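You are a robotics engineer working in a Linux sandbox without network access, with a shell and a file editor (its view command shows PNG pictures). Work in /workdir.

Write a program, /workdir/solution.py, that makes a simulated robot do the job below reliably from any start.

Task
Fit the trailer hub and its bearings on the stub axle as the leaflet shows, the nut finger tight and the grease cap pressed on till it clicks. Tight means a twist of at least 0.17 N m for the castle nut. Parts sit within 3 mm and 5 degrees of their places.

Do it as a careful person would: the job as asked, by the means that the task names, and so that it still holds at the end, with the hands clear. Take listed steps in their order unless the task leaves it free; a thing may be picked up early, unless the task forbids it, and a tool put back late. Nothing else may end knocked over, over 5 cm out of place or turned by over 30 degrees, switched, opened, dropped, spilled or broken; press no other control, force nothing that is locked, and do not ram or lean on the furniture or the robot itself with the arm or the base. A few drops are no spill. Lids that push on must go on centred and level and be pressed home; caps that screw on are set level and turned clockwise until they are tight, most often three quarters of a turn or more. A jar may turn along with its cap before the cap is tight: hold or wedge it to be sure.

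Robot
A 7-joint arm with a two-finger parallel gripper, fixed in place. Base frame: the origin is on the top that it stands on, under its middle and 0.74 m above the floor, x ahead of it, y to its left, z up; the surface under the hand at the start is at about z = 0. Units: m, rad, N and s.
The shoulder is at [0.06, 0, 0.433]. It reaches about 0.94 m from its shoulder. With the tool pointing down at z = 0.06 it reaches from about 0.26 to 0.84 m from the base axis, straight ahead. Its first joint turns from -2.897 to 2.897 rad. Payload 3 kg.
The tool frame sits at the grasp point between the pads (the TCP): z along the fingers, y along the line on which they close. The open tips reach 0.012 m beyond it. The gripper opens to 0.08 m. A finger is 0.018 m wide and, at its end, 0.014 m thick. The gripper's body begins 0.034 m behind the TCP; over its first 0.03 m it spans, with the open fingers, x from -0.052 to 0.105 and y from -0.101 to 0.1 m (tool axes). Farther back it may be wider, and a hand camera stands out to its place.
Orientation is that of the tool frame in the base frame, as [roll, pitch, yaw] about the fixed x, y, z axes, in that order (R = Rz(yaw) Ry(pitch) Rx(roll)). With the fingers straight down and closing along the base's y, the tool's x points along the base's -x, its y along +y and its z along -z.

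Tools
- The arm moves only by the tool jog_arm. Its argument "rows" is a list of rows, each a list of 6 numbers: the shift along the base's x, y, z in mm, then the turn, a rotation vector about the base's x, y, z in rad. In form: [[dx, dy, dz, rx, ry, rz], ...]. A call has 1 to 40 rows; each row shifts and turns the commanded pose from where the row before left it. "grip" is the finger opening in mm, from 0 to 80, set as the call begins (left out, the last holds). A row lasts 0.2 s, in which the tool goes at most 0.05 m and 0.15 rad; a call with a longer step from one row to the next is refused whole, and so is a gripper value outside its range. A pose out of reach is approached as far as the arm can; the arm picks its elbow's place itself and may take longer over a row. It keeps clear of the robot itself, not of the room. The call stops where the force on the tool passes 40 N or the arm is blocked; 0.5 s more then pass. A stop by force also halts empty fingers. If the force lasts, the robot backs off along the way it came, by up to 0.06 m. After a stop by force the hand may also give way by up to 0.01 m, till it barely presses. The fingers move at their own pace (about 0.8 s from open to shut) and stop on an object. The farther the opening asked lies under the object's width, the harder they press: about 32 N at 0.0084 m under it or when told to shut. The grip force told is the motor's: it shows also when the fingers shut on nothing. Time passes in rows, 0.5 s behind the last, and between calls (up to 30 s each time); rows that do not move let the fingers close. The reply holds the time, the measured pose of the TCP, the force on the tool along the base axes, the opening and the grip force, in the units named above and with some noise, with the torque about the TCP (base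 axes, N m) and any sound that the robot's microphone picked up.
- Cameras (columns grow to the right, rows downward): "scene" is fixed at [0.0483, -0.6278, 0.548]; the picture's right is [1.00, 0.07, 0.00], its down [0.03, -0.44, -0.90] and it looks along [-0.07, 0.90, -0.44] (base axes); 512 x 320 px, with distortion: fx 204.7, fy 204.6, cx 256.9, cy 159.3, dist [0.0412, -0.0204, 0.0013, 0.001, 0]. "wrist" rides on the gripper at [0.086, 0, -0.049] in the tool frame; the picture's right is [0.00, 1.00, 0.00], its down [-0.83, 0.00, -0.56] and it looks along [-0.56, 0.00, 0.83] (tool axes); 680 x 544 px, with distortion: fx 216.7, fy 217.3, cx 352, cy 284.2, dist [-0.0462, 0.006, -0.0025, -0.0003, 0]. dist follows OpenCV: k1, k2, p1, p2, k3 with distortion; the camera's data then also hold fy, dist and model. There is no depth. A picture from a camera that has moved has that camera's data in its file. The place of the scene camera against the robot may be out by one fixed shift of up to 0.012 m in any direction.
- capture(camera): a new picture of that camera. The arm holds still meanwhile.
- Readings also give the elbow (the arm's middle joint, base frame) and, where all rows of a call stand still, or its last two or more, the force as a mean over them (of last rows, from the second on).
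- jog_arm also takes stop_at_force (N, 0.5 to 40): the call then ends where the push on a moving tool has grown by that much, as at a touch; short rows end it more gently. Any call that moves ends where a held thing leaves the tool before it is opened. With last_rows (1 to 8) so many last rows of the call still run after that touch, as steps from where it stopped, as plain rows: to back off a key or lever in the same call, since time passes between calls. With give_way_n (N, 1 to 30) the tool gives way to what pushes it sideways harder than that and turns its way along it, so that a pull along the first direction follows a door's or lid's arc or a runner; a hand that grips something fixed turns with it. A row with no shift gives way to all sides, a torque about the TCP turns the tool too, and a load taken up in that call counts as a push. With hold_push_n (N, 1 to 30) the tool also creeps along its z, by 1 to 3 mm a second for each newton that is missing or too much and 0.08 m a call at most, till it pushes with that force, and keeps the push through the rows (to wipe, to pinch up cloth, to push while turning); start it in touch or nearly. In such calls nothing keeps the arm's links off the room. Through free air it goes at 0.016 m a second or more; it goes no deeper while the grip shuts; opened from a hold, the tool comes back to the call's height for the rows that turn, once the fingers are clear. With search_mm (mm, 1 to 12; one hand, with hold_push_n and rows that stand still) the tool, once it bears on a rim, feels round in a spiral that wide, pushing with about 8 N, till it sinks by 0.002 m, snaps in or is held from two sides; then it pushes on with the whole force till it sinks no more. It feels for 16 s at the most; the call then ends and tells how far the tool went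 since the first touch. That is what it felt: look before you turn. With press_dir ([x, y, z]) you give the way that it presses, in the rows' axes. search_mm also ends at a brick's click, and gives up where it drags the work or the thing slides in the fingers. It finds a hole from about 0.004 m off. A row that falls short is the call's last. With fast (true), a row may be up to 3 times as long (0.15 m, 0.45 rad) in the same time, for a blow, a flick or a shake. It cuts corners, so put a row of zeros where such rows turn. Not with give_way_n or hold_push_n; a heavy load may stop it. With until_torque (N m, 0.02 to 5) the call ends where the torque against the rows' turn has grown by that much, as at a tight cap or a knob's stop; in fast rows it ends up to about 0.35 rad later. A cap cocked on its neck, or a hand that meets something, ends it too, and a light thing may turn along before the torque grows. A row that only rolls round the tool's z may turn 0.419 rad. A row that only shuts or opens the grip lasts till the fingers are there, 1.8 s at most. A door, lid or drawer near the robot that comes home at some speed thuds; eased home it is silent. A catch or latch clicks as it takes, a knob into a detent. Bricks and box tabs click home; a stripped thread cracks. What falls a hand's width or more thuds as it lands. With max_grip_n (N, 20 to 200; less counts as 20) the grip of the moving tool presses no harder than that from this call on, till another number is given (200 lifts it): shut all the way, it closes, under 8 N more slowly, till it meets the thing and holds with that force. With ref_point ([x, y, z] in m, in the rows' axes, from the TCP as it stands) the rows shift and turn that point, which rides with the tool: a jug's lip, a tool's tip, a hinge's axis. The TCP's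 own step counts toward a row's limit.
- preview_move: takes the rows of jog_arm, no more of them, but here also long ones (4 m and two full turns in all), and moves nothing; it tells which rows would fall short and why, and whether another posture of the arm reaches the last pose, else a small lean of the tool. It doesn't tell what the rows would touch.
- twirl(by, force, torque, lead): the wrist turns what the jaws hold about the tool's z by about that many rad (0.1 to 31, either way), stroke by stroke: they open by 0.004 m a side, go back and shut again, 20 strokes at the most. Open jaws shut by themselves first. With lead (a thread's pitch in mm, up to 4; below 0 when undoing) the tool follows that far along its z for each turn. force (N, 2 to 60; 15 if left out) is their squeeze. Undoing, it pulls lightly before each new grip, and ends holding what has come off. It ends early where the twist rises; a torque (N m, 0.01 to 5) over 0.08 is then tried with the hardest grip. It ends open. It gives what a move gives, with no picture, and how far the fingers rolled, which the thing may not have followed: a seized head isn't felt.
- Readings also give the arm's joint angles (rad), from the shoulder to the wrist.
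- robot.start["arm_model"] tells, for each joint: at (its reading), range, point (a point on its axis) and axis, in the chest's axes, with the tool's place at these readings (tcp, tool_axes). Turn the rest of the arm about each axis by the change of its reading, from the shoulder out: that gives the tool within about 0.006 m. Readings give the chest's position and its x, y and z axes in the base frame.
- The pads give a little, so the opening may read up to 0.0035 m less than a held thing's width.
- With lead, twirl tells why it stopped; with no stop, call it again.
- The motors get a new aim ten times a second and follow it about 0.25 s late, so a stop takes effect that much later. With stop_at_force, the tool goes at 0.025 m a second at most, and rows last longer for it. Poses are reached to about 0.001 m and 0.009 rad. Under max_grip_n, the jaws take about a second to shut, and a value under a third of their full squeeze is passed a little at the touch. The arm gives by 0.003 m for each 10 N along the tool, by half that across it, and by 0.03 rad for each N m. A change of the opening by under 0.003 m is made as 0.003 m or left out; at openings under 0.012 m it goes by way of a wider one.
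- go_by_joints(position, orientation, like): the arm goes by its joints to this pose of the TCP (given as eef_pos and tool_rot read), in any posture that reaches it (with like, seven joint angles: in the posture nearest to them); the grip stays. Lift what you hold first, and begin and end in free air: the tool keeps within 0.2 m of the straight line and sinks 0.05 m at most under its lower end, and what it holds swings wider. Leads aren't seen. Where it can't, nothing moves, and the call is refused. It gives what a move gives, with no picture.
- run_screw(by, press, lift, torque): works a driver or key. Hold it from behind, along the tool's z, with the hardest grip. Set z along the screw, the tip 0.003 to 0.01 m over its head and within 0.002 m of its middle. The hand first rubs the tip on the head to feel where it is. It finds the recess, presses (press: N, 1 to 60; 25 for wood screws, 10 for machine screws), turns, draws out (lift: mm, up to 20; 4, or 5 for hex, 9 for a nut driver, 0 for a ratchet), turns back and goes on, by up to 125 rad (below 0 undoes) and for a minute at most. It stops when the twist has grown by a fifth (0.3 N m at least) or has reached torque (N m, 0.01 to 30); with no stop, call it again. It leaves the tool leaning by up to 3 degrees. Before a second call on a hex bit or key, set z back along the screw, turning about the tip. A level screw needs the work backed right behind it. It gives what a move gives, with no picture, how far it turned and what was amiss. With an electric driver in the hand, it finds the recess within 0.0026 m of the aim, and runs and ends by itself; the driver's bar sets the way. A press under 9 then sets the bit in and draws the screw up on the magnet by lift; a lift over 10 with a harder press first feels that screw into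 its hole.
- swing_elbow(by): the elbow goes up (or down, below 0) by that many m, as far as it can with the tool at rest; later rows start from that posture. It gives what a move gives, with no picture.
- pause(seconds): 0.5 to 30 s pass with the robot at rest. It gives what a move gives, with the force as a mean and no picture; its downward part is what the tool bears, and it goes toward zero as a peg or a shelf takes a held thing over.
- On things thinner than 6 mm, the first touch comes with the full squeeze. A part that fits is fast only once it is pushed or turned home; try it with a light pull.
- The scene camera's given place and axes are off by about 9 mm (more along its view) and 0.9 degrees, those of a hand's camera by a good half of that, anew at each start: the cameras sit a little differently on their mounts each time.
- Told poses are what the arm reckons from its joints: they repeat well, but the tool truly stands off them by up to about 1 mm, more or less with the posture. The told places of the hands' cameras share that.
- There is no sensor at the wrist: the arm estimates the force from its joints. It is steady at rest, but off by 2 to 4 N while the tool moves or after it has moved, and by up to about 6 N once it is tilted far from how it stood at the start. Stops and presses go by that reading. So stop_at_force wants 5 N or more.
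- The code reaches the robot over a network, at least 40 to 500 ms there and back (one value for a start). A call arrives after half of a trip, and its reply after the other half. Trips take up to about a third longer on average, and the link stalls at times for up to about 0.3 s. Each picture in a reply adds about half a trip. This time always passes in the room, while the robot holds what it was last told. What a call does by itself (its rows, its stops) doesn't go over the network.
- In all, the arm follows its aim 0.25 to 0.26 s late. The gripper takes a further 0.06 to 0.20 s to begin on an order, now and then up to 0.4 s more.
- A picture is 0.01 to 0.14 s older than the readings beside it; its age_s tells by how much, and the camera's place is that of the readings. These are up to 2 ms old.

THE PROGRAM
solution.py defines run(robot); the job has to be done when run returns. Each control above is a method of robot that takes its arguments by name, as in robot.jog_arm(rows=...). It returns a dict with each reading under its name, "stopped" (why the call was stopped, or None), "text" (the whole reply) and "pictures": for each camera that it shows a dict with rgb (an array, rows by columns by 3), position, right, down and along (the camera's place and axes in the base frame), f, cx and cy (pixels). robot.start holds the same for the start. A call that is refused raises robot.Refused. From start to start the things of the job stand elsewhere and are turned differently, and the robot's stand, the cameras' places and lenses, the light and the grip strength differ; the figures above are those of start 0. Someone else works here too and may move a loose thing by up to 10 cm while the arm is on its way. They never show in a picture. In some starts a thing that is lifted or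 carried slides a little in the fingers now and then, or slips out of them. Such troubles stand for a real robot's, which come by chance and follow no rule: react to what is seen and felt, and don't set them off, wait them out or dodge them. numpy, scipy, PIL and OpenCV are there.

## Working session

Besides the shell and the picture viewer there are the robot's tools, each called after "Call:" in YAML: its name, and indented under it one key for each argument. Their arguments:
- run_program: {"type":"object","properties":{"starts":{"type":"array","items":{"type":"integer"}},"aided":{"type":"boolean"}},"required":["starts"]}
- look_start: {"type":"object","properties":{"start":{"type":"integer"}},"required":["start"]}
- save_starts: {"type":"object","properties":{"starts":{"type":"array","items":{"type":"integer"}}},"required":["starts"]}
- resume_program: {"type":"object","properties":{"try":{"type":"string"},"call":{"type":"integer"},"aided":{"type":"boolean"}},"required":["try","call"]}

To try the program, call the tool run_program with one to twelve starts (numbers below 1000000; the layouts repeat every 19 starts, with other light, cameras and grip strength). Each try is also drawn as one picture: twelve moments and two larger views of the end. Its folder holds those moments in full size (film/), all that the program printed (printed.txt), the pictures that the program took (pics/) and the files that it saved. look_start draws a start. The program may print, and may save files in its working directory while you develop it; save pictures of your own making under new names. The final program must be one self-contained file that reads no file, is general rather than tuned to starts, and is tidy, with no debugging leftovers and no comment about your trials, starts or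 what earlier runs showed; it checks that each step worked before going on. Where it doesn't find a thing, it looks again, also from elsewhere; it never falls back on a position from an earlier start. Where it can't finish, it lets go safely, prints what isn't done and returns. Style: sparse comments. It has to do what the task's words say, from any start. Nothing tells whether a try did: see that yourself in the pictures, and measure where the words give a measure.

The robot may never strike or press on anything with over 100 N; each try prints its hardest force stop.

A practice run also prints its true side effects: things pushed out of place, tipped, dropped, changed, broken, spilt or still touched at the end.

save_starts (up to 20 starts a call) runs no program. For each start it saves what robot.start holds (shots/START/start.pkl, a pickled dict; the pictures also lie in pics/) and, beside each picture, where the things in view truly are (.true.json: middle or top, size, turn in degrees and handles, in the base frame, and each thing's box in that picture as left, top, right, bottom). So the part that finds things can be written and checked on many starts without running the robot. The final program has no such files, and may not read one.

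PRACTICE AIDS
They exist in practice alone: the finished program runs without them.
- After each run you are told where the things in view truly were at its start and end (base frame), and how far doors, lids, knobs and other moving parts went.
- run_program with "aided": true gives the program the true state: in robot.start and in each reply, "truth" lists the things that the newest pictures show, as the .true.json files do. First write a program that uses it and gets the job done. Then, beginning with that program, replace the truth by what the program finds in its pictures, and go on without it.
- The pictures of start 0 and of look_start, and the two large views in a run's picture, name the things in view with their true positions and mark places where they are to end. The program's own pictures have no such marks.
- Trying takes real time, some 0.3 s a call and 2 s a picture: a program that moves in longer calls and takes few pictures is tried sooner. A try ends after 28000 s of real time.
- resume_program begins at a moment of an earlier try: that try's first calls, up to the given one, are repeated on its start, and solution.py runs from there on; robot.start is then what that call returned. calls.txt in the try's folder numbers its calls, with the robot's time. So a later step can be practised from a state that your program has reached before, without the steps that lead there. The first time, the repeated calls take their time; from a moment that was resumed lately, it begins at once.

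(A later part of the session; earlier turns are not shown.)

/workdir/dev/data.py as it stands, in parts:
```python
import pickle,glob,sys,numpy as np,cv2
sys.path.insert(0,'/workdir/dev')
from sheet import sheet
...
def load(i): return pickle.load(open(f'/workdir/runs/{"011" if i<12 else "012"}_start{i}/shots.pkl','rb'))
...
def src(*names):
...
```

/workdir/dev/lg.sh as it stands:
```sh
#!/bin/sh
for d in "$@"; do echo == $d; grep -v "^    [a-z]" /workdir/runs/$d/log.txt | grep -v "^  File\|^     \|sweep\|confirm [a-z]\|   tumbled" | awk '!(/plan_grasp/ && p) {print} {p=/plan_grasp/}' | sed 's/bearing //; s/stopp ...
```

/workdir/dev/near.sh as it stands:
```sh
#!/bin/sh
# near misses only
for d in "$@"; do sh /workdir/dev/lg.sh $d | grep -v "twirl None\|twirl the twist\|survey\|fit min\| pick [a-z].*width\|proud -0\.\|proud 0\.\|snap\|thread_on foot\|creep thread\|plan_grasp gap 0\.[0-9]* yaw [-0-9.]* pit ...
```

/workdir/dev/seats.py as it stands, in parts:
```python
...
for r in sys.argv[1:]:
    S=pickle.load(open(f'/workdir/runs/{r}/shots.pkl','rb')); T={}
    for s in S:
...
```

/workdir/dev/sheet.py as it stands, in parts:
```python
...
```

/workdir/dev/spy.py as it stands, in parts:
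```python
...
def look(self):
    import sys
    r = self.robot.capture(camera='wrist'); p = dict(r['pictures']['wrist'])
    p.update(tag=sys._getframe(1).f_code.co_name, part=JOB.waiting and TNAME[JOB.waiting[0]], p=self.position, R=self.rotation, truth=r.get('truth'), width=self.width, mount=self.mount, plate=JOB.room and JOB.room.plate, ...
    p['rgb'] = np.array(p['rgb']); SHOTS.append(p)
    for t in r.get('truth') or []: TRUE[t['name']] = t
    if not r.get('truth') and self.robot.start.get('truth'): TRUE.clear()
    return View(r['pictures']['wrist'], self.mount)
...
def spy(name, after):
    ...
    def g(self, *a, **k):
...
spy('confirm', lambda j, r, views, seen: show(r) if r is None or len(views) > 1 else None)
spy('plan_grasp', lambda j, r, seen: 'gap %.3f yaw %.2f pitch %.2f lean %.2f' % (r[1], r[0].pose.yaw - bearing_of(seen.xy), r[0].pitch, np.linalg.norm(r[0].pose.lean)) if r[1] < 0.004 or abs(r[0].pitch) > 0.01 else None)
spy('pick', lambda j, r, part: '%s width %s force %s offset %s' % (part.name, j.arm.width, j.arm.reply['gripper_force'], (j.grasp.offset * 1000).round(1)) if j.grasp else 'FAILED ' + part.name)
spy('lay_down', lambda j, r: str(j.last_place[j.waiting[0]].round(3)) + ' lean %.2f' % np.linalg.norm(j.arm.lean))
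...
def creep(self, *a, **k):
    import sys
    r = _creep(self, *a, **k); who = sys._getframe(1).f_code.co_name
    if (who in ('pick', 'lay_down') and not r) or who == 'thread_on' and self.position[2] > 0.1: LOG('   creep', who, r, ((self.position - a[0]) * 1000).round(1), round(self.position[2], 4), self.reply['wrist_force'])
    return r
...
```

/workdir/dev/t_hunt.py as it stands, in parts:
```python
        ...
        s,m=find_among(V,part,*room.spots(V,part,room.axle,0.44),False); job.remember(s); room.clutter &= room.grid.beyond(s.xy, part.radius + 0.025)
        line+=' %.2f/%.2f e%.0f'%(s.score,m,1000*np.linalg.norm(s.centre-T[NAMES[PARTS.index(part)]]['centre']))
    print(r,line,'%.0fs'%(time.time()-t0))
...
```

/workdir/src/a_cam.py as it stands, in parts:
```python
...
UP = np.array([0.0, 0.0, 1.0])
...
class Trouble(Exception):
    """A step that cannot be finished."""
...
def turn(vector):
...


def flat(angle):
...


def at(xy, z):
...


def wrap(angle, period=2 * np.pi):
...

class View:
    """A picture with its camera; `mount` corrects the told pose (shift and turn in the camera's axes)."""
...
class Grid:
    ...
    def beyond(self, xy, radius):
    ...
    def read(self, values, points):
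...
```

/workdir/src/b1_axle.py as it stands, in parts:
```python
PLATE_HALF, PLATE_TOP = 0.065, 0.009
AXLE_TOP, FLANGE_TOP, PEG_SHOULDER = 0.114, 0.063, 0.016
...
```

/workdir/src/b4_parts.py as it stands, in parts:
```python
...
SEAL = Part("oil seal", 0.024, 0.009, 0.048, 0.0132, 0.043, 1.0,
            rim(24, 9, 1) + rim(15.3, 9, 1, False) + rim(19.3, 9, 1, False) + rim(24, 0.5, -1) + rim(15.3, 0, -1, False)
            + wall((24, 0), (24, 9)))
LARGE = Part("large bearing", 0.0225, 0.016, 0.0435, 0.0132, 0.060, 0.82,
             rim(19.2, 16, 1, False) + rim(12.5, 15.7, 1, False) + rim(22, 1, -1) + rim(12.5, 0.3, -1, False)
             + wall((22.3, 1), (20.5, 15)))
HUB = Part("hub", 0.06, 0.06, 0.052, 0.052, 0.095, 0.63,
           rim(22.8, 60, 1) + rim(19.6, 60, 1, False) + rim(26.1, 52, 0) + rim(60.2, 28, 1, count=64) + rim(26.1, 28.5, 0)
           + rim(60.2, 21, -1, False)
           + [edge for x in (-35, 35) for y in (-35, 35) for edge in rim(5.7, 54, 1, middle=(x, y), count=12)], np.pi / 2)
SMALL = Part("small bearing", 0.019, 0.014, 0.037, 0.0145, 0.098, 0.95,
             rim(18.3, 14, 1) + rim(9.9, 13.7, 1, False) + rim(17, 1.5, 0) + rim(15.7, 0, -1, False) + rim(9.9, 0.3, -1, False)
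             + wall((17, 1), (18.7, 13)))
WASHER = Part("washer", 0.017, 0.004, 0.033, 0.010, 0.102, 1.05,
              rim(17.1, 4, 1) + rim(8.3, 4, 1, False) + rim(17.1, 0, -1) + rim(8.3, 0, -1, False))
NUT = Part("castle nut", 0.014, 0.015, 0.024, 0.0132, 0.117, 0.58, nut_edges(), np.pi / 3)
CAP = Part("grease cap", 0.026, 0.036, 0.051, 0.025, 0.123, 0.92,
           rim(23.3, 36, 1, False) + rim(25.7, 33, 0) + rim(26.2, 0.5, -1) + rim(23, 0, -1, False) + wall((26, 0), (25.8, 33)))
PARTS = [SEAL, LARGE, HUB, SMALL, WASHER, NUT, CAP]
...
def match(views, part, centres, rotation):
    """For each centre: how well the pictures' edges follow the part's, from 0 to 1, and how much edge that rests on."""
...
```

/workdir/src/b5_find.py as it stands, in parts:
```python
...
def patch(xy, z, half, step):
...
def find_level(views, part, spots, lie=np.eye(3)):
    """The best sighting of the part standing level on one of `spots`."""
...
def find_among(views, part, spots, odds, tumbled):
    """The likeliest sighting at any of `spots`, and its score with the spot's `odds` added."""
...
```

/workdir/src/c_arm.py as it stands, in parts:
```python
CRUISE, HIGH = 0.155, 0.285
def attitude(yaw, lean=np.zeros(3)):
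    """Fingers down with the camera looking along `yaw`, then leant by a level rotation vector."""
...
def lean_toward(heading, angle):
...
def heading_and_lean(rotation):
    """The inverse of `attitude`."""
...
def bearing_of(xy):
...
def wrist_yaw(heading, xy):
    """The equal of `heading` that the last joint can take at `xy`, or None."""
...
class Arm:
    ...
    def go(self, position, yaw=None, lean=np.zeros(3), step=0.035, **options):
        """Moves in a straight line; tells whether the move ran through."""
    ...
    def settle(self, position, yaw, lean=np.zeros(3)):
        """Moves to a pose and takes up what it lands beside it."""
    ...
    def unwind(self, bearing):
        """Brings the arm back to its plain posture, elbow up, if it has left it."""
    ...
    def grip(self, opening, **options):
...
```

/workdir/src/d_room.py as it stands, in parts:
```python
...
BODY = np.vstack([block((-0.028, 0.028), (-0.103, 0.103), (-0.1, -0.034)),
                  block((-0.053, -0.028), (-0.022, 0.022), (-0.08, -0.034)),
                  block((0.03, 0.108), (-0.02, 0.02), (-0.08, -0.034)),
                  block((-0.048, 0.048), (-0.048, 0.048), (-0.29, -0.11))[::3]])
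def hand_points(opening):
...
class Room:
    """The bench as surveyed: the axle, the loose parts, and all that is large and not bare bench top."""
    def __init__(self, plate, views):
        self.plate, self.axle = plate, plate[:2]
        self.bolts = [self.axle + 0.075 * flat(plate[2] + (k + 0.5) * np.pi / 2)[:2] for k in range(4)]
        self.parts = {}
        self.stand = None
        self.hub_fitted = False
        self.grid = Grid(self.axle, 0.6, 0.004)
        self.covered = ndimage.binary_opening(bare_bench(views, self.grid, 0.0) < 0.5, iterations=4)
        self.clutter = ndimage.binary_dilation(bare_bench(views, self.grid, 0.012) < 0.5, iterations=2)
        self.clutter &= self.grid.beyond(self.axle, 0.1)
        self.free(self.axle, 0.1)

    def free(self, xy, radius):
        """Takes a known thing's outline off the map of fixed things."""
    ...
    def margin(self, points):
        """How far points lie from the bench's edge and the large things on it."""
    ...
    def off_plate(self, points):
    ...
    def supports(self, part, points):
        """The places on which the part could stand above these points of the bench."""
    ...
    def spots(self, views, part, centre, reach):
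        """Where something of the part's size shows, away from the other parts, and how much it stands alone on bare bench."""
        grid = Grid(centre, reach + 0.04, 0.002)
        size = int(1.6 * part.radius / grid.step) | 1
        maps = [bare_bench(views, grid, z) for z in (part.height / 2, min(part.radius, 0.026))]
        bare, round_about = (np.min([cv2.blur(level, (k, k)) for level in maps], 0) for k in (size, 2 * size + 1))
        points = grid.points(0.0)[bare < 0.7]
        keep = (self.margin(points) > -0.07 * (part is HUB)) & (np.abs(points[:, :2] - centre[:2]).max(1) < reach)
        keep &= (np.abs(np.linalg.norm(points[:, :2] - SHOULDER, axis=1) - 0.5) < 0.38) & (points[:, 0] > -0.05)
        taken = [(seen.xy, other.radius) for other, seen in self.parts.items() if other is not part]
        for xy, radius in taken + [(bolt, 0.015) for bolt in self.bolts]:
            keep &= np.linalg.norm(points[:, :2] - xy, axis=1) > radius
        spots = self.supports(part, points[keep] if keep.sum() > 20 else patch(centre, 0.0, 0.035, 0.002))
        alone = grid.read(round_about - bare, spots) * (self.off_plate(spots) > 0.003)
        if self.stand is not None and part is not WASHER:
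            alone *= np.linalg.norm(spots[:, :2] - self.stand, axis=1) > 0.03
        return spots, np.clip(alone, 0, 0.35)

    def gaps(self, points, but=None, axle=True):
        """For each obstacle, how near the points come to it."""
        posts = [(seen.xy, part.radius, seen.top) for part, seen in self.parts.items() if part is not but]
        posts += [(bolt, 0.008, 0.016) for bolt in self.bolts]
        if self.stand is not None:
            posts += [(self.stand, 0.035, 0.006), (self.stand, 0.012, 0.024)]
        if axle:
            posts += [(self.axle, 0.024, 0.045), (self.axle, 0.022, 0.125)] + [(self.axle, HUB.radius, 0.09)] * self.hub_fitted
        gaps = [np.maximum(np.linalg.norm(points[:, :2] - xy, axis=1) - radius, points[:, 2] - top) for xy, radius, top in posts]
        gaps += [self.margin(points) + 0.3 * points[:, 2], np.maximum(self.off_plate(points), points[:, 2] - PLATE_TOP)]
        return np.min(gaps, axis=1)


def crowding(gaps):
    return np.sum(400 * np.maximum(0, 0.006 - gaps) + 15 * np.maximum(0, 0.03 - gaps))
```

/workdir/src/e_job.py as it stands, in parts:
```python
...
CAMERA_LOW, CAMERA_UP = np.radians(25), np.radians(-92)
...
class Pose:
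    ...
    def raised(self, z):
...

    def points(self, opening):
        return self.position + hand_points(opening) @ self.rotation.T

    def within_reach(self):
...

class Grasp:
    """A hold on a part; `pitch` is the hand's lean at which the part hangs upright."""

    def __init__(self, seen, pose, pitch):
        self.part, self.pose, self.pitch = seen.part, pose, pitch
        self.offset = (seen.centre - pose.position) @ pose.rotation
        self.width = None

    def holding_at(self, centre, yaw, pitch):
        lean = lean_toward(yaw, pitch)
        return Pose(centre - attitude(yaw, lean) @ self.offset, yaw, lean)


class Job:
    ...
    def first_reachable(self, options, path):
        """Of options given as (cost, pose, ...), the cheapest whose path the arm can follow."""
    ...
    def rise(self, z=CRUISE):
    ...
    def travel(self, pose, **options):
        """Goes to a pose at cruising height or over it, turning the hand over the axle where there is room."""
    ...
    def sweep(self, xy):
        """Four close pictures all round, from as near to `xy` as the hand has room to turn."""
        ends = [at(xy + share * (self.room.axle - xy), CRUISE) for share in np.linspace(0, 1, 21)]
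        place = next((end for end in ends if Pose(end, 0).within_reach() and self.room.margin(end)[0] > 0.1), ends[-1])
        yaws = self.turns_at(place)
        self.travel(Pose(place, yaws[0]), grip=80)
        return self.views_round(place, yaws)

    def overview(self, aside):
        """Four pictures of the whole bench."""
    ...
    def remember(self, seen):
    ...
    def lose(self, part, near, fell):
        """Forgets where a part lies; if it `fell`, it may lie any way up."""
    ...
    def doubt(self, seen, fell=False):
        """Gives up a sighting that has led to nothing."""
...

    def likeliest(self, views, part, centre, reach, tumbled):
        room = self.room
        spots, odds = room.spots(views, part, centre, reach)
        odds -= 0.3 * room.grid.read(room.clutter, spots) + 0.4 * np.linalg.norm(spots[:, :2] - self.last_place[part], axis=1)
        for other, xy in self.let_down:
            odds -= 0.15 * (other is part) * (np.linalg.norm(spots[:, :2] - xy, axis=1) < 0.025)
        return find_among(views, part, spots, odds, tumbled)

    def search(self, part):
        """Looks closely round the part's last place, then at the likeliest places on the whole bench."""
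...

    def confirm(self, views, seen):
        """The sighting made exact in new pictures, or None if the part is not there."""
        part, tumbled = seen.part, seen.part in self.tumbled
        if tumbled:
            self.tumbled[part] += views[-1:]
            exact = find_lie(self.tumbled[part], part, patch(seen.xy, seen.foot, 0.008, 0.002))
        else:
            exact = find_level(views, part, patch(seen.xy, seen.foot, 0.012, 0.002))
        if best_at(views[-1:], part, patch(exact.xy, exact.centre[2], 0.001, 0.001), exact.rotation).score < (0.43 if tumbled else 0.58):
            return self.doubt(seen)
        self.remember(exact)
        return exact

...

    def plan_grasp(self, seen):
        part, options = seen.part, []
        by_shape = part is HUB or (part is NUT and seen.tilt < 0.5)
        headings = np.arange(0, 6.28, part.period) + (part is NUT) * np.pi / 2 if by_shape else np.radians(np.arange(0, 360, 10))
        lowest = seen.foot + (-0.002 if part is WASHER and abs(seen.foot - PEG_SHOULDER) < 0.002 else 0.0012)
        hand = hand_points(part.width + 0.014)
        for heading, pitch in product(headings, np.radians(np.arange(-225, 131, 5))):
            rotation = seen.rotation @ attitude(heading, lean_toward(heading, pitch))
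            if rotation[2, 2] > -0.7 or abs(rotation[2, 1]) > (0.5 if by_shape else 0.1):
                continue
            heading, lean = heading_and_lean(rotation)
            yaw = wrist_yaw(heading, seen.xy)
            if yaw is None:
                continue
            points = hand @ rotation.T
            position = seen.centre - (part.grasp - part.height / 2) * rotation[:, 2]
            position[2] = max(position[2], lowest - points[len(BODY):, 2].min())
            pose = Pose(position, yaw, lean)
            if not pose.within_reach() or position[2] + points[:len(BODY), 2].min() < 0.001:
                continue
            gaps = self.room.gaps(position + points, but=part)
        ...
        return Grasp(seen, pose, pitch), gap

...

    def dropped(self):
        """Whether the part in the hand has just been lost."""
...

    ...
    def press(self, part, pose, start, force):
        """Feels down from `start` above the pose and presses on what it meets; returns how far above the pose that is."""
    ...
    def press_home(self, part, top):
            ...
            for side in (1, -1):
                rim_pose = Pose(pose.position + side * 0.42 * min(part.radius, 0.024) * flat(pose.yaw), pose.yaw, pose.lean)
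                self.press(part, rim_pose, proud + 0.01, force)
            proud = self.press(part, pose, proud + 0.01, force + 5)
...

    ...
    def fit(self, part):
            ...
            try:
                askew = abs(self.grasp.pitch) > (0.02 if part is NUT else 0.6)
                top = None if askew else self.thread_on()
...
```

```bash
cd /workdir && sh dev/near.sh $(ls runs | grep "^037") | cut -c1-100 | head -120
```

```text
== 037_start100
221 confirm None
221 pick FAILED hub
250 L 1.32 hub sc 0.99 tilt 0 at [0.195, -0.05, 0.03] err [-1.0, 1.0, 0.0] tt 0
250 plan_grasp gap 0.065 yaw 3.17 pitch 0.52 lean 0.52
  FAULT mid washer [0.046 0.023]
443 L 0.73 washer sc 0.73 tilt 0 at [0.454, 0.106, 0.065] err [0.3, 0.3, -1.0] tt 0
474 L 0.80 washer sc 0.80 tilt 0 at [0.454, 0.106, 0.065] err [-0.3, 0.5, -1.0] tt 0
518 L 0.72 washer sc 0.72 tilt 0 at [0.454, 0.106, 0.065] err [0.5, 0.2, -1.0] tt 0
549 L 0.71 washer sc 0.54 tilt 57 at [0.525, 0.097, 0.031] err [70.7, -9.0, -34.6] tt 0
596 L 0.35 washer sc 0.32 tilt 90 at [0.504, 0.144, 0.017] err [49.7, 38.5, -48.9] tt 0
622 L 0.56 washer sc 0.42 tilt 44 at [0.601, 0.166, 0.013] err [147.0, 60.2, -52.6] tt 0
670 L 0.60 washer sc 0.34 tilt 0 at [0.6, 0.167, 0.002] err [146.0, 60.7, -64.0] tt 0
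698 L 0.65 washer sc 0.80 tilt 0 at [0.454, 0.106, 0.065] err [-0.3, 0.5, -1.0] tt 0
741 L 0.58 washer sc 0.73 tilt 0 at [0.455, 0.106, 0.065] err [0.7, 0.5, -1.0] tt 0
771 L 0.53 washer sc 0.39 tilt 13 at [0.6, 0.176, 0.022] err [146.5, 70.2, -44.1] tt 0
817 L 0.46 washer sc 0.34 tilt 0 at [0.6, 0.166, 0.002] err [145.7, 60.5, -64.0] tt 0
850 L 0.53 washer sc 0.45 tilt 51 at [0.524, 0.15, 0.03] err [69.7, 44.0, -35.6] tt 0
898 L 0.46 washer sc 0.43 tilt 88 at [0.516, 0.149, 0.017] err [62.2, 43.5, -48.8] tt 0
921 L 0.58 washer sc 0.60 tilt 90 at [0.478, 0.051, 0.017] err [23.7, -55.3, -48.9] tt 0
== 037_start101
146 press 4.7
  FAULT axle hub
  ~ 302.4 thud
348 confirm None
348 pick FAILED small bearing
370 L 1.13 small sc 0.87 tilt 0 at [0.238, 0.461, 0.007] err [-1.6, -0.2, 0.0] tt 0
  FAULT slide small bearing
  FAULT axle washer
  FAULT slide grease cap
762 press 7.6
777 press 5.5
789 press 7.6
804 press 7.7
815 press 5.6
827 press 7.8
841 press 7.7
854 press 5.6
866 press 7.8
880 press 7.5
882 press_home grease cap proud 7.5
== 037_start102
245 lay_down [0.355 0.65 ] lean 0.00
== 037_start97
133 press 4.6
  FAULT axle small bearing
  FAULT slide washer
393 press_home washer proud -4.2
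408 L 0.38 washer sc 0.40 tilt 89 at [0.569, 0.217, 0.033] err [-6.2, -39.6, 6.1] tt 90
434 L 0.66 washer sc 0.41 tilt 12 at [0.708, 0.348, 0.006] err [132.5, 91.4, -21.4] tt 90
475 L 0.61 washer sc 0.38 tilt 0 at [0.703, 0.354, 0.018] err [128.0, 96.9, -9.0] tt 90
505 L 0.61 washer sc 0.76 tilt 47 at [0.676, 0.371, 0.014] err [100.8, 113.9, -13.2] tt 90
545 L 0.48 washer sc 0.40 tilt 8 at [0.702, 0.354, 0.02] err [127.0, 96.6, -6.6] tt 90
574 L 0.60 washer sc 0.61 tilt 45 at [0.603, 0.391, 0.013] err [28.3, 133.6, -13.6] tt 90
618 L 0.37 washer sc 0.40 tilt 85 at [0.62, 0.41, 0.017] err [45.0, 153.1, -9.8] tt 90
639 L 0.43 washer sc 0.58 tilt 89 at [0.909, 0.117, 0.033] err [333.8, -140.1, 6.1] tt 90
680 L 0.47 washer sc 0.54 tilt 88 at [0.877, 0.124, 0.017] err [301.8, -133.4, -9.8] tt 90
710 L 0.66 washer sc 0.70 tilt 47 at [0.709, 0.339, 0.014] err [134.3, 82.1, -13.2] tt 90
750 L 0.46 washer sc 0.38 tilt 0 at [0.707, 0.352, 0.018] err [132.0, 94.6, -9.0] tt 90
779 L 0.51 washer sc 0.50 tilt 44 at [0.591, 0.459, 0.029] err [16.0, 202.1, 2.2] tt 90
825 L 0.41 washer sc 0.40 tilt 90 at [0.626, 0.418, 0.017] err [51.0, 161.4, -9.9] tt 90
846 L 0.51 washer sc 0.53 tilt 84 at [0.57, 0.296, 0.033] err [-5.5, 38.9, 6.2] tt 90
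== 037_start98
78 confirm None
78 pick FAILED oil seal
99 L 1.31 oil seal sc 1.00 tilt 0 at [0.466, -0.007, 0.004] err [-0.1, -0.8, -0.5] tt 0
  FAULT axle oil seal
174 press 5.4
188 press 2.6
  FAULT mid large [0.098 0.004]
  ~ 251.1 thud
275 L 1.05 large sc 1.03 tilt 0 at [0.44, -0.183, 0.008] err [0.7, -0.7, 0.0] tt 0
275 plan_grasp gap -0.008 yaw -1.82 pitch 0.00 lean 0.00
   creep pick False [-0.1 -0.3 13.7] 0.0269 [-0.1, -0.6, 0.6]
334 pick FAILED large bearing
353 L 0.92 large sc 1.05 tilt 0 at [0.44, -0.183, 0.008] err [0.7, -0.7, 0.0] tt 0
353 plan_grasp gap -0.011 yaw 3.42 pitch 0.00 lean 0.00
   creep pick False [ 0.5 -0.1  2.3] 0.0483 [0.6, -0.7, 2.6]
   creep pick False [-0.3 -0.6 35. ] 0.0482 [0.3, -0.9, 2.9]
410 pick FAILED large bearing
427 L 0.75 large sc 1.03 tilt 0 at [0.44, -0.183, 0.008] err [0.9, -0.7, 0.0] tt 0
458 L 0.84 large sc 1.05 tilt 0 at [0.44, -0.183, 0.008] err [0.9, -1.1, 0.0] tt 0
496 L 0.75 large sc 1.02 tilt 0 at [0.44, -0.183, 0.008] err [0.6, -0.6, 0.0] tt 0
526 L 0.79 large sc 0.67 tilt 31 at [0.463, -0.314, 0.017] err [24.1, -132.3, 9.3] tt 0
562 L 1.05 large sc 0.75 tilt 13 at [0.462, -0.323, 0.012] err [23.1, -140.6, 3.9] tt 0
562 plan_grasp gap 0.006 yaw 1.18 pitch -0.70 lean 0.48
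593 pick FAILED large bearing
604 plan_grasp gap -0.018 yaw 0.52 pitch 0.00 lean 0.21
644 pick FAILED large bearing
681 pick FAILED large bearing
701 L 0.71 large sc 0.75 tilt 13 at [0.545, -0.251, 0.012] err [106.4, -69.3, 3.9] tt 0
729 L 0.74 large sc 0.79 tilt 0 at [0.552, -0.247, 0.008] err [113.1, -64.8, 0.0] tt 0
765 L 0.66 large sc 0.71 tilt 13 at [0.545, -0.249, 0.012] err [106.4, -66.8, 3.7] tt 0
794 L 0.66 large sc 0.75 tilt 97 at [0.364, -0.126, 0.03] err [-74.9, 55.9, 22.3] tt 0
830 L 0.39 large sc 0.48 tilt 95 at [0.349, -0.125, 0.031] err [-90.4, 57.2, 22.5] tt 0
860 L 0.74 large sc 0.47 tilt 10 at [0.476, -0.109, 0.011] err [36.6, 73.4, 2.6] tt 0
901 L 0.31 large sc 0.30 tilt 90 at [0.501, -0.131, 0.022] err [61.6, 50.7, 14.0] tt 0
926 L 0.64 large sc 0.69 tilt 83 at [0.412, -0.219, 0.032] err [-26.9, -37.3, 23.7] tt 0
963 L 0.53 large sc 1.03 tilt 0 at [0.44, -0.183, 0.008] err [0.6, -0.8, 0.0] tt 0
993 L 0.73 large sc 0.71 tilt 30 at [0.463, -0.314, 0.017] err [24.1, -132.3, 9.1] tt 0
1031 L 0.98 large sc 0.78 tilt 14 at [0.462, -0.324, 0.012] err [23.1, -141.6, 4.1] tt 0
1031 plan_grasp gap -0.018 yaw 0.52 pitch 0.00 lean 0.24
1059 pick FAILED large bearing
1062 plan_grasp gap 0.000 yaw 0.98 pitch -0.87 lean 0.62
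1101 pick FAILED large bearing
1122 L 0.56 large sc 0.75 tilt 12 at [0.545, -0.252, 0.012] err [106.1, -69.6, 3.5] tt 0
1150 L 0.64 large sc 1.05 tilt 0 at [0.44, -0.183, 0.008] err [0.6, -1.3, 0.0] tt 0
1186 L 0.55 large sc 1.03 tilt 0 at [0.44, -0.183, 0.008] err [0.6, -0.8, 0.0] tt 0
1214 L 0.69 large sc 0.57 tilt 91 at [0.142, -0.244, 0.022] err [-296.6, -61.8, 13.9] tt 0
1249 L 0.27 large sc 0.40 tilt 90 at [0.158, -0.25, 0.022] err [-281.4, -68.1, 14.0] tt 0
1277 L 0.58 large sc 0.54 tilt 136 at [0.457, -0.161, 0.019] err [17.6, 21.2, 11.0] tt 0
1315 L 0.40 large sc 1.05 tilt 0 at [0.44, -0.183, 0.008] err [0.6, -0.8, 0.0] tt 0
1341 L 0.61 large sc 0.66 tilt 93 at [0.381, -0.243, 0.031] err [-57.6, -61.1, 22.6] tt 0
1376 L 0.50 large sc 0.55 tilt 105 at [0.359, -0.248, 0.021] err [-80.1, -65.6, 13.2] tt 0
1406 L 0.55 large sc 0.70 tilt 32 at [0.464, -0.314, 0.018] err [25.1, -131.6, 9.6] tt 0
1441 L 0.80 large sc 0.76 tilt 14 at [0.463, -0.323, 0.012] err [24.4, -140.6, 4.2] tt 0
1441 plan_grasp gap -0.018 yaw 0.51 pitch 0.00 lean 0.25
1469 pick FAILED large bearing
1472 plan_grasp gap 0.006 yaw 0.98 pitch -0.96 lean 0.78
1510 pick FAILED large bearing
```

```bash
cd /workdir && sh dev/near.sh 037_start99 | cut -c1-100 | head -24; python3 - <<'EOF'
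import glob,re
for f in sorted(glob.glob('/workdir/runs/0[123]*/log.txt')):
    if '/037' in f: continue
    L=open(f).read().split('\n'); last=None
    for l in L:
        m=re.match(r'(\d+) confirm .* at \[([-\d.]+), ([-\d.]+)',l)
        if m: last=float(m[2]),float(m[3])
        m=re.match(r'(\d+) pick (\w+ ?\w*) width',l)
        if m: t0,name=int(m[1]),m[2]
        m=re.search(r'! ([\d.]+).*held thing left.*\[ *([-\d.]+) +([-\d.]+) +([-\d.]+) *\] ([\d.]+)',l)
        if m and last: print(f.split('/')[-2][-6:],name[:5],'dt %.1f'%(float(m[1])-t0),'d %.0f'%(1000*((float(m[2])-last[0])**2+(float(m[3])-last[1])**2)**.5),'z',m[4],end=' | ')
EOF
echo; grep -h "left the tool" runs/01[368]_*/log.txt | cut -c1-200 | head -14
```

```text
== 037_start99
  ! 82.6 slip [ 0.386 -0.047  0.073] 0.0395
  FAULT axle large bearing
  FAULT mid hub [-0.046 -0.031]
274 press_home hub proud -7.7
290 L 1.13 hub sc 0.84 tilt 180 at [0.224, -0.261, 0.03] err [-0.9, 0.3, 0.0] tt 180
290 plan_grasp gap 0.011 yaw 2.42 pitch -2.53 lean 0.61
   creep pick False [0.1 0.1 9.1] 0.056 [0.9, -1.0, 1.1]
342 pick FAILED hub
370 L 1.16 hub sc 0.96 tilt 180 at [0.225, -0.262, 0.03]
370 plan_grasp gap 0.010 yaw 2.25 pitch -2.53 lean 0.61
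   creep pick False [-0.8 -0.6  7.8] 0.0558 [1.5, -1.3, -0.4]
412 pick FAILED hub
431 L 1.00 hub sc 0.95 tilt 180 at [0.226, -0.262, 0.03] err [0.6, -1.0, 0.0] tt 180
431 plan_grasp gap 0.023 yaw -0.89 pitch -2.79 lean 0.35
   creep pick False [-0.   0.4  4.7] 0.0554 [0.9, 0.9, 0.7]
481 pick FAILED hub
499 L 0.84 hub sc 0.94 tilt 180 at [0.225, -0.262, 0.03] err [0.1, -0.7, 0.0] tt 180
541 L 0.78 hub sc 0.88 tilt 180 at [0.225, -0.259, 0.03] err [-0.4, 2.3, 0.0] tt 180
588 L 0.85 hub sc 0.95 tilt 180 at [0.225, -0.262, 0.03] err [-0.4, -0.7, 0.0] tt 180
588 plan_grasp gap 0.045 yaw 0.79 pitch -2.88 lean 0.26
   creep pick False [-0.9 -0.2  3.7] 0.055 [0.1, 0.1, 1.8]
637 pick FAILED hub
658 L 0.69 hub sc 0.94 tilt 180 at [0.225, -0.261, 0.03] err [0.3, -0.2, 0.0] tt 180
tart53 small dt 2.4 d 0 z 0.143 | tart53 small dt 1.8 d 1 z 0.098 | tart56 greas dt 4.7 d 133 z 0.161 | tart57 large dt 1.9 d 2 z 0.066 | tart58 large dt 2.9 d 2 z 0.111 | tart59 castl dt 5.1 d 3 z 0.155 | tart63 castl dt 2.2 d 1 z 0.143 | tart65 small dt 1.9 d 0 z 0.143 | tart68 hub dt 3.7 d 142 z 0.183 | tart68 washe dt 1.4 d 0 z 0.14 | tart68 washe dt 1.7 d 1 z 0.144 | tart72 hub dt 1.8 d 4 z 0.153 | tart72 greas dt 2.2 d 1 z 0.161 | tart77 castl dt 1.8 d 1 z 0.143 | tart78 oil s dt 1.9 d 1 z 0.142 | tart80 washe dt 1.8 d 0 z 0.125 | tart90 washe dt 1.2 d 1 z 0.096 | tart90 washe dt 1.4 d 1 z 0.131 | tart90 castl dt 1.7 d 1 z 0.086 | tart92 washe dt 2.4 d 1 z 0.139 | tart93 washe dt 1.6 d 0 z 0.14 | tart95 greas dt -537.1 d 1 z 0.014 | 
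  ! stopped in row 2: the held thing left the tool; the commanded pose is now the measured one [0.684 0.333 0.082]
  ! stopped in row 4: the held thing left the tool; the commanded pose is now the measured one [0.216 0.593 0.056]
  ! stopped in row 6: the held thing left the tool; the commanded pose is now the measured one [0.18  0.512 0.144]
  ! stopped in row 4: the held thing left the tool; the commanded pose is now the measured one [0.419 0.548 0.053]
```

```bash
cd /workdir && cp -r src src_v036
python3 - <<'EOF'
p='src/d_room.py'; s=open(p).read()
s=s.replace("""        self.hub_fitted = False
""","""        self.hub_fitted = False
        self.studs = [(self.axle, HUB.radius)]
""")
old=s[s.index("        taken = [(seen.xy"):s.index("def crowding")]
new='''        taken = [(seen.xy, other.radius) for other, seen in self.parts.items() if other is not part]
        for xy, radius in taken + [(bolt, 0.015) for bolt in self.bolts]:
            keep &= np.linalg.norm(points[:, :2] - xy, axis=1) > radius
        spots = self.supports(part, points[keep] if keep.sum() > 20 else patch(centre, 0.0, 0.035, 0.002))
        odds = np.clip(grid.read(round_about - bare, spots), 0, 0.35) * (self.off_plate(spots) > 0.003)
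        for xy, radius in taken + [(self.stand, 0.025)] * (self.stand is not None and part is not WASHER):
            odds[np.linalg.norm(spots[:, :2] - xy, axis=1) < radius + 0.6 * part.radius] = -0.3
        return spots, odds

    def see_studs(self, views):
        hub = find_level(views, HUB, at(self.axle, HUB.seat - HUB.height)[None])
        if hub.score > 0.6:
            self.studs = [(self.axle + (hub.rotation @ [x, y, 0])[:2], 0.008) for x, y in product((-0.035, 0.035), repeat=2)]

    def way_out(self, seen):
        """The level shift that takes a part out from under the fitted hub's flange."""
        outward = at(seen.xy - self.axle, 0)
        depth = HUB.radius + seen.part.radius + 0.005 - np.linalg.norm(outward)
        return outward / np.linalg.norm(outward) * max(depth, 0) * (self.hub_fitted and seen.centre[2] < FLANGE_TOP - 0.01)

    def gaps(self, points, but=None, axle=True, overhang=False):
        """For each obstacle, how near the points come to it; with `overhang`, the space under the hub's flange counts as free."""
        posts = [(seen.xy, part.radius, seen.top) for part, seen in self.parts.items() if part is not but]
        posts += [(bolt, 0.008, 0.016) for bolt in self.bolts]
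        if self.stand is not None:
            posts += [(self.stand, 0.035, 0.006), (self.stand, 0.012, 0.024)]
        if axle:
            posts += [(self.axle, 0.024, 0.045), (self.axle, 0.016, 0.12)]
        posts = [(*post, -1) for post in posts]
        if axle and self.hub_fitted:
            bottom = FLANGE_TOP - 0.009 if overhang else -1
            posts += [(self.axle, 0.032, FLANGE_TOP, -1), (self.axle, HUB.radius, FLANGE_TOP, bottom), (self.axle, 0.026, 0.102, -1)]
            posts += [(xy, radius, 0.09, FLANGE_TOP) for xy, radius in self.studs]
        x, y, z = points.T
        gaps = [np.maximum.reduce([np.hypot(x - xy[0], y - xy[1]) - radius, z - top, bottom - z]) for xy, radius, top, bottom in posts]
        gaps += [self.margin(points) + 0.3 * z, np.maximum(self.off_plate(points), z - PLATE_TOP)]
        return np.min(gaps, axis=1)


'''
s=s.replace(old,new); open(p,'w').write(s)

p='src/e_job.py'; s=open(p).read()
old=s[s.index("class Grasp:"):s.index("    def holding_at")]
new='''class Grasp:
    """A hold on a part; `pitch` is the hand's lean at which the part hangs upright, `gap` the room round the open hand."""

    def __init__(self, seen, pose, pitch, opening, gap):
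        self.part, self.pose, self.pitch, self.opening, self.gap = seen.part, pose, pitch, opening, gap
        self.offset = (seen.centre - pose.position) @ pose.rotation
        self.width = None

'''
s=s.replace(old,new)
s=s.replace("""    def points(self, opening):""","""    def shifted(self, shift):
        return Pose(self.position + shift, self.yaw, self.lean)

    def points(self, opening):""")
s=s.replace("rim_pose = Pose(pose.position + side * 0.42 * min(part.radius, 0.024) * flat(pose.yaw), pose.yaw, pose.lean)\n                self.press(part, rim_pose, proud + 0.01, force)",
            "self.press(part, pose.shifted(side * 0.42 * min(part.radius, 0.024) * flat(pose.yaw)), proud + 0.01, force)")
old=s[s.index("    def likeliest"):s.index("    def confirm")]
new='''    def likeliest(self, views, part, centre, reach, tumbled, visited=()):
        room = self.room
        spots, odds = room.spots(views, part, centre, reach)
        odds -= 0.3 * room.grid.read(room.clutter, spots) + 0.4 * np.linalg.norm(spots[:, :2] - self.last_place[part], axis=1)
        for xy in [xy for other, xy in self.let_down if other is part] + 2 * list(visited):
            odds -= 0.15 * (np.linalg.norm(spots[:, :2] - xy, axis=1) < 0.025)
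        return find_among(views, part, spots, odds, tumbled)

    def search(self, part):
        """Looks closely round the part's last place, then at the likeliest places on the whole bench, asking less each time."""
        place, found, visited = self.last_place[part], [], []
        for attempt in range(6):
            views, tumbled = self.sweep(place), part in self.tumbled or attempt > 0
            if self.room.hub_fitted:
                self.room.see_studs(views)
            seen, merit = self.likeliest(views, part, place, 0.05 if attempt else 0.125, tumbled)
            visited += [seen.xy] + [place] * (attempt > 0)
            found.append((merit * (seen.score > 0.55), seen, views if tumbled else None))
            merit, seen, views = max(found, key=lambda entry: entry[0])
            if merit > 0.9 - 0.11 * attempt:
                if views:
                    self.tumbled[part] = views
                return self.remember(seen)
            place = self.likeliest(self.overview((0, 0.4, -0.4)[attempt % 3]), part, self.room.axle, 0.5, True, visited)[0].xy
        raise Trouble(f"the {part.name} was not found")

'''
s=s.replace(old,new)
old=s[s.index("    def plan_grasp"):s.index("    def dropped")]
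new='''    def holds(self, seen, opening, depth):
        """The ways to take the part with the TCP `depth` behind its middle, each with its cost."""
        part, room = seen.part, self.room
        by_shape = part is HUB or (part is NUT and seen.tilt < 0.5)
        headings = np.arange(0, 6.28, part.period) + (part is NUT) * np.pi / 2 if by_shape else np.radians(np.arange(0, 360, 10))
        lowest = seen.foot + (-0.002 if part is WASHER and abs(seen.foot - PEG_SHOULDER) < 0.002 else 0.0012)
        hand, way_out = hand_points(opening), room.way_out(seen)
        for heading, pitch in product(headings, np.radians(np.arange(-235, 126, 5))):
            rotation = seen.rotation @ attitude(heading, lean_toward(heading, pitch))
            if rotation[2, 2] > -0.6 or abs(rotation[2, 1]) > (0.5 if by_shape else 0.1):
                continue
            heading, lean = heading_and_lean(rotation)
            yaw = wrist_yaw(heading, seen.xy)
            if yaw is None:
                continue
            points = hand @ rotation.T
            position = seen.centre - depth * rotation[:, 2]
            position[2] = max(position[2], lowest - points[len(BODY):, 2].min())
            pose = Pose(position, yaw, lean)
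            if not pose.within_reach() or position[2] + points[:len(BODY), 2].min() < 0.001:
                continue
            gaps = room.gaps(position + way_out + points, but=part)
            if way_out.any():
                gaps = np.minimum(gaps, room.gaps(position + points, but=part, overhang=True))
            cost = crowding(gaps) + 0.08 * abs(yaw - self.arm.yaw) + 10 * min(abs(pitch), 0.6) + 2 * np.linalg.norm(lean)
            cost += 10 * min(1, max(0, pitch - CAMERA_LOW, CAMERA_UP - pitch)) * (abs(pitch) > 0.6)
            cost += sum(3 for other, failed in self.failed_holds if other is part and np.trace(failed.T @ rotation) > 2.8)
            yield cost, pose, Grasp(seen, pose, pitch, opening, gaps.min())

    def plan_grasp(self, seen):
        """Where the part is hemmed in, the fingers open less and take only its top."""
        part, options, way_out = seen.part, [], self.room.way_out(seen)
        usual = part.grasp - part.height / 2
        for extra, (slack, depth) in enumerate([(0.014, usual), (0.008, usual), (0.008, max(usual, part.height / 2 + 0.005))]):
            options += [(cost + extra, *rest) for cost, *rest in self.holds(seen, part.width + slack, depth)]
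            if options and min(options, key=lambda option: option[0])[2].gap > 0.002:
                break
        return self.first_reachable(options, lambda pose: [pose.shifted(way_out).raised(CRUISE), pose.shifted(way_out), pose])[1]

    def approach(self, seen):
        """Goes over the part, looking at it twice on the way; returns the hold and the sighting, or None."""
        arm, views = self.arm, []
        for close in (False, True):
            grasp, way_out = self.plan_grasp(seen), self.room.way_out(seen)
            entry = grasp.pose.shifted(way_out)
            self.travel(entry.raised(CRUISE), grip=1000 * grasp.opening)
            if close:
                above = entry.raised(seen.top + 0.03)
                arm.go(*above) if grasp.gap > 0.001 else arm.creep(*above)
            if np.linalg.norm(way_out) > 0.01:
                continue
            views.append(arm.look())
            axis, seen = seen.rotation[:, 2], self.confirm(views, seen)
            if seen is None or (close and seen.rotation[:, 2] @ axis < np.cos(0.2)):
                return None
        yaw, lean = grasp.pose.yaw, grasp.pose.lean
        if seen.part.period and seen.tilt < 0.1:
            spin = np.arctan2(seen.rotation[1, 0], seen.rotation[0, 0]) + (seen.part is NUT) * np.pi / 2
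            change = wrap(spin - yaw, seen.part.period)
            yaw, lean = yaw + change, turn(change * UP) @ lean
        grasp.pose = Pose(seen.centre - attitude(yaw, lean) @ grasp.offset, yaw, lean)
        return grasp, seen

    def pick(self, part):
        """One try at taking the part; on success `self.grasp` is set."""
        arm = self.arm
        self.rise()
        arm.unwind(bearing_of(self.room.axle))
        if part not in self.room.parts:
            self.search(part)
        try:
            ready = self.approach(self.room.parts[part])
        except OutOfReach:
            return self.doubt(self.room.parts[part])
        if ready is None:
            return
        grasp, seen = ready
        way_out = self.room.way_out(seen)
        entry = grasp.pose.shifted(way_out)
        arm.settle(*entry.raised(arm.position[2]))
        if arm.creep(*entry) and way_out.any():
            arm.creep(*grasp.pose)
        arrived = np.linalg.norm(arm.position - grasp.pose.position) < 0.004
        if arrived:
            self.close_on(seen, grasp)
        if way_out.any():
            arm.go(*entry.raised(arm.position[2] + 0.002), step=0.004, stop_at_force=12)
        if self.grasp is None:
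            self.failed_holds.append((part, grasp.pose.rotation))
            self.doubt(seen, fell=True) if arrived else self.lose(part, seen.xy, fell=True)

    def close_on(self, seen, grasp):
        arm, part = self.arm, seen.part
        grasp.offset = (seen.centre - arm.position) @ arm.rotation
        arm.grip(0.0395, max_grip_n=35) if part is SEAL else arm.grip(0, max_grip_n=20)
        grasp.width = arm.width
        if arm.reply["gripper_force"] > 0.7 and (part is SEAL or -0.003 < arm.width - part.width < 0.003 + 0.003 * (seen.tilt > 0.5)):
            self.grasp = grasp
            self.room.parts.pop(part)
            self.tumbled.pop(part, None)
        else:
            arm.grip(grasp.opening)

'''
s=s.replace(old,new)
s=s.replace("askew = abs(self.grasp.pitch) > (0.02 if part is NUT else 0.6)","askew = abs(self.grasp.pitch) > (0.02 if part is NUT else 0.6) or (part is NUT and self.grasp.offset[2] > 0.008)")
open(p,'w').write(s)
p='dev/spy.py'; s=open(p).read()
import re
old=s[s.index("spy('plan_grasp'"):s.index("spy('pick'")]
s=s.replace(old,"""spy('plan_grasp', lambda j, r, seen: 'gap %.3f yaw %.2f pitch %.2f lean %.2f open %.0f depth %.0f' % (r.gap, r.pose.yaw - bearing_of(seen.xy), r.pitch, np.linalg.norm(r.pose.lean), 1000 * (r.opening - seen.part.width), 1000 * r.offset[2]) if r.gap < 0.004 or abs(r.pitch) > 0.01 or r.opening - seen.part.width < 0.01 else None)
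""")
s=s.replace("tag=sys._getframe(1).f_code.co_name,","tag=sys._getframe(1).f_code.co_name.replace('approach', 'pick'),").replace("who in ('pick', 'lay_down')","who in ('pick', 'approach', 'lay_down')")
open(p,'w').write(s)
EOF
cat > dev/t_plan.py <<'EOF'
import sys,time; sys.path.insert(0,'/workdir/dev')
from data import *
globals().update(src())
class A: yaw=0.5; reaches=lambda s,p: True
class J(Job):
    def __init__(s): s.last_place={}; s.let_down=[]; s.failed_holds=[]; s.arm=A(); s.tumbled={}
for r,part,t0,t1 in (('037_start98',LARGE,255,276),('037_start100',WASHER,425,444),('031_start63',NUT,440,457),('032_start81',WASHER,0,0),('037_start97',WASHER,394,409)):
    S=pickle.load(open(f'/workdir/runs/{r}/shots.pkl','rb')); mount,plate=S[-1]['mount'],S[-1]['plate']
    k=[i for i,s in enumerate(S) if s['plate'] is not None][0]
    V=[View(s,mount) for s in S[k-4:k]]; job=J(); job.room=room=Room(plate,V)
    for p in (HUB, WASHER, SEAL, CAP, LARGE, SMALL, NUT):
        s,m=find_among(V,p,*room.spots(V,p,room.axle,0.44),False); job.remember(s); room.clutter &= room.grid.beyond(s.xy, p.radius + 0.025)
    k=PARTS.index(part); room.hub_fitted=k>2; seen=room.parts[part]
    for p in PARTS[:k]: room.parts.pop(p)
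    if t1:
        ss=[s for s in S if t0<=s['t']<=t1 and s['tag']=='views_round']; V=[View(s,mount) for s in ss]; job.last_place[part]=ss[0]['p'][:2]
        if room.hub_fitted: room.see_studs(V)
        seen,m=job.likeliest(V,part,ss[0]['p'],0.125,True)
    t=time.time(); g=job.plan_grasp(seen)
    print(r,'%.2f/%.2f'%(seen.score,m),seen.centre.round(3),len(room.studs),'gap %.4f pitch %.0f lean %.0f open %.0f'%(g.gap,np.degrees(g.pitch),np.degrees(np.linalg.norm(g.pose.lean)),1000*(g.opening-part.width)),(g.offset*1000).round(1),room.way_out(seen).round(3),'%.1fs'%(time.time()-t))
EOF
python3 dev/t_plan.py
```

```text
037_start98 1.04/1.05 [ 0.439 -0.183  0.008] 1 gap -0.0012 pitch 0 lean 2 open 8 [-0. -0. 13.] [0. 0. 0.] 1.3s
037_start100 0.74/0.73 [0.454 0.106 0.065] 4 gap 0.0012 pitch -20 lean 20 open 14 [-2.1 -0.  13.7] [0. 0. 0.] 1.9s
031_start63 0.89/0.84 [0.19  0.37  0.018] 4 gap 0.0004 pitch -225 lean 52 open 8 [-0.  -0.  12.5] [-0.028  0.013  0.   ] 1.7s
032_start81 1.08/1.34 [0.599 0.176 0.018] 1 gap 0.0080 pitch 0 lean 0 open 14 [0. 0. 8.] [0. 0. 0.] 0.4s
037_start97 0.41/0.38 [0.452 0.28  0.017] 4 gap 0.0007 pitch -135 lean 50 open 14 [-0.  0.  8.] [-0.01   0.004  0.   ] 0.3s
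```

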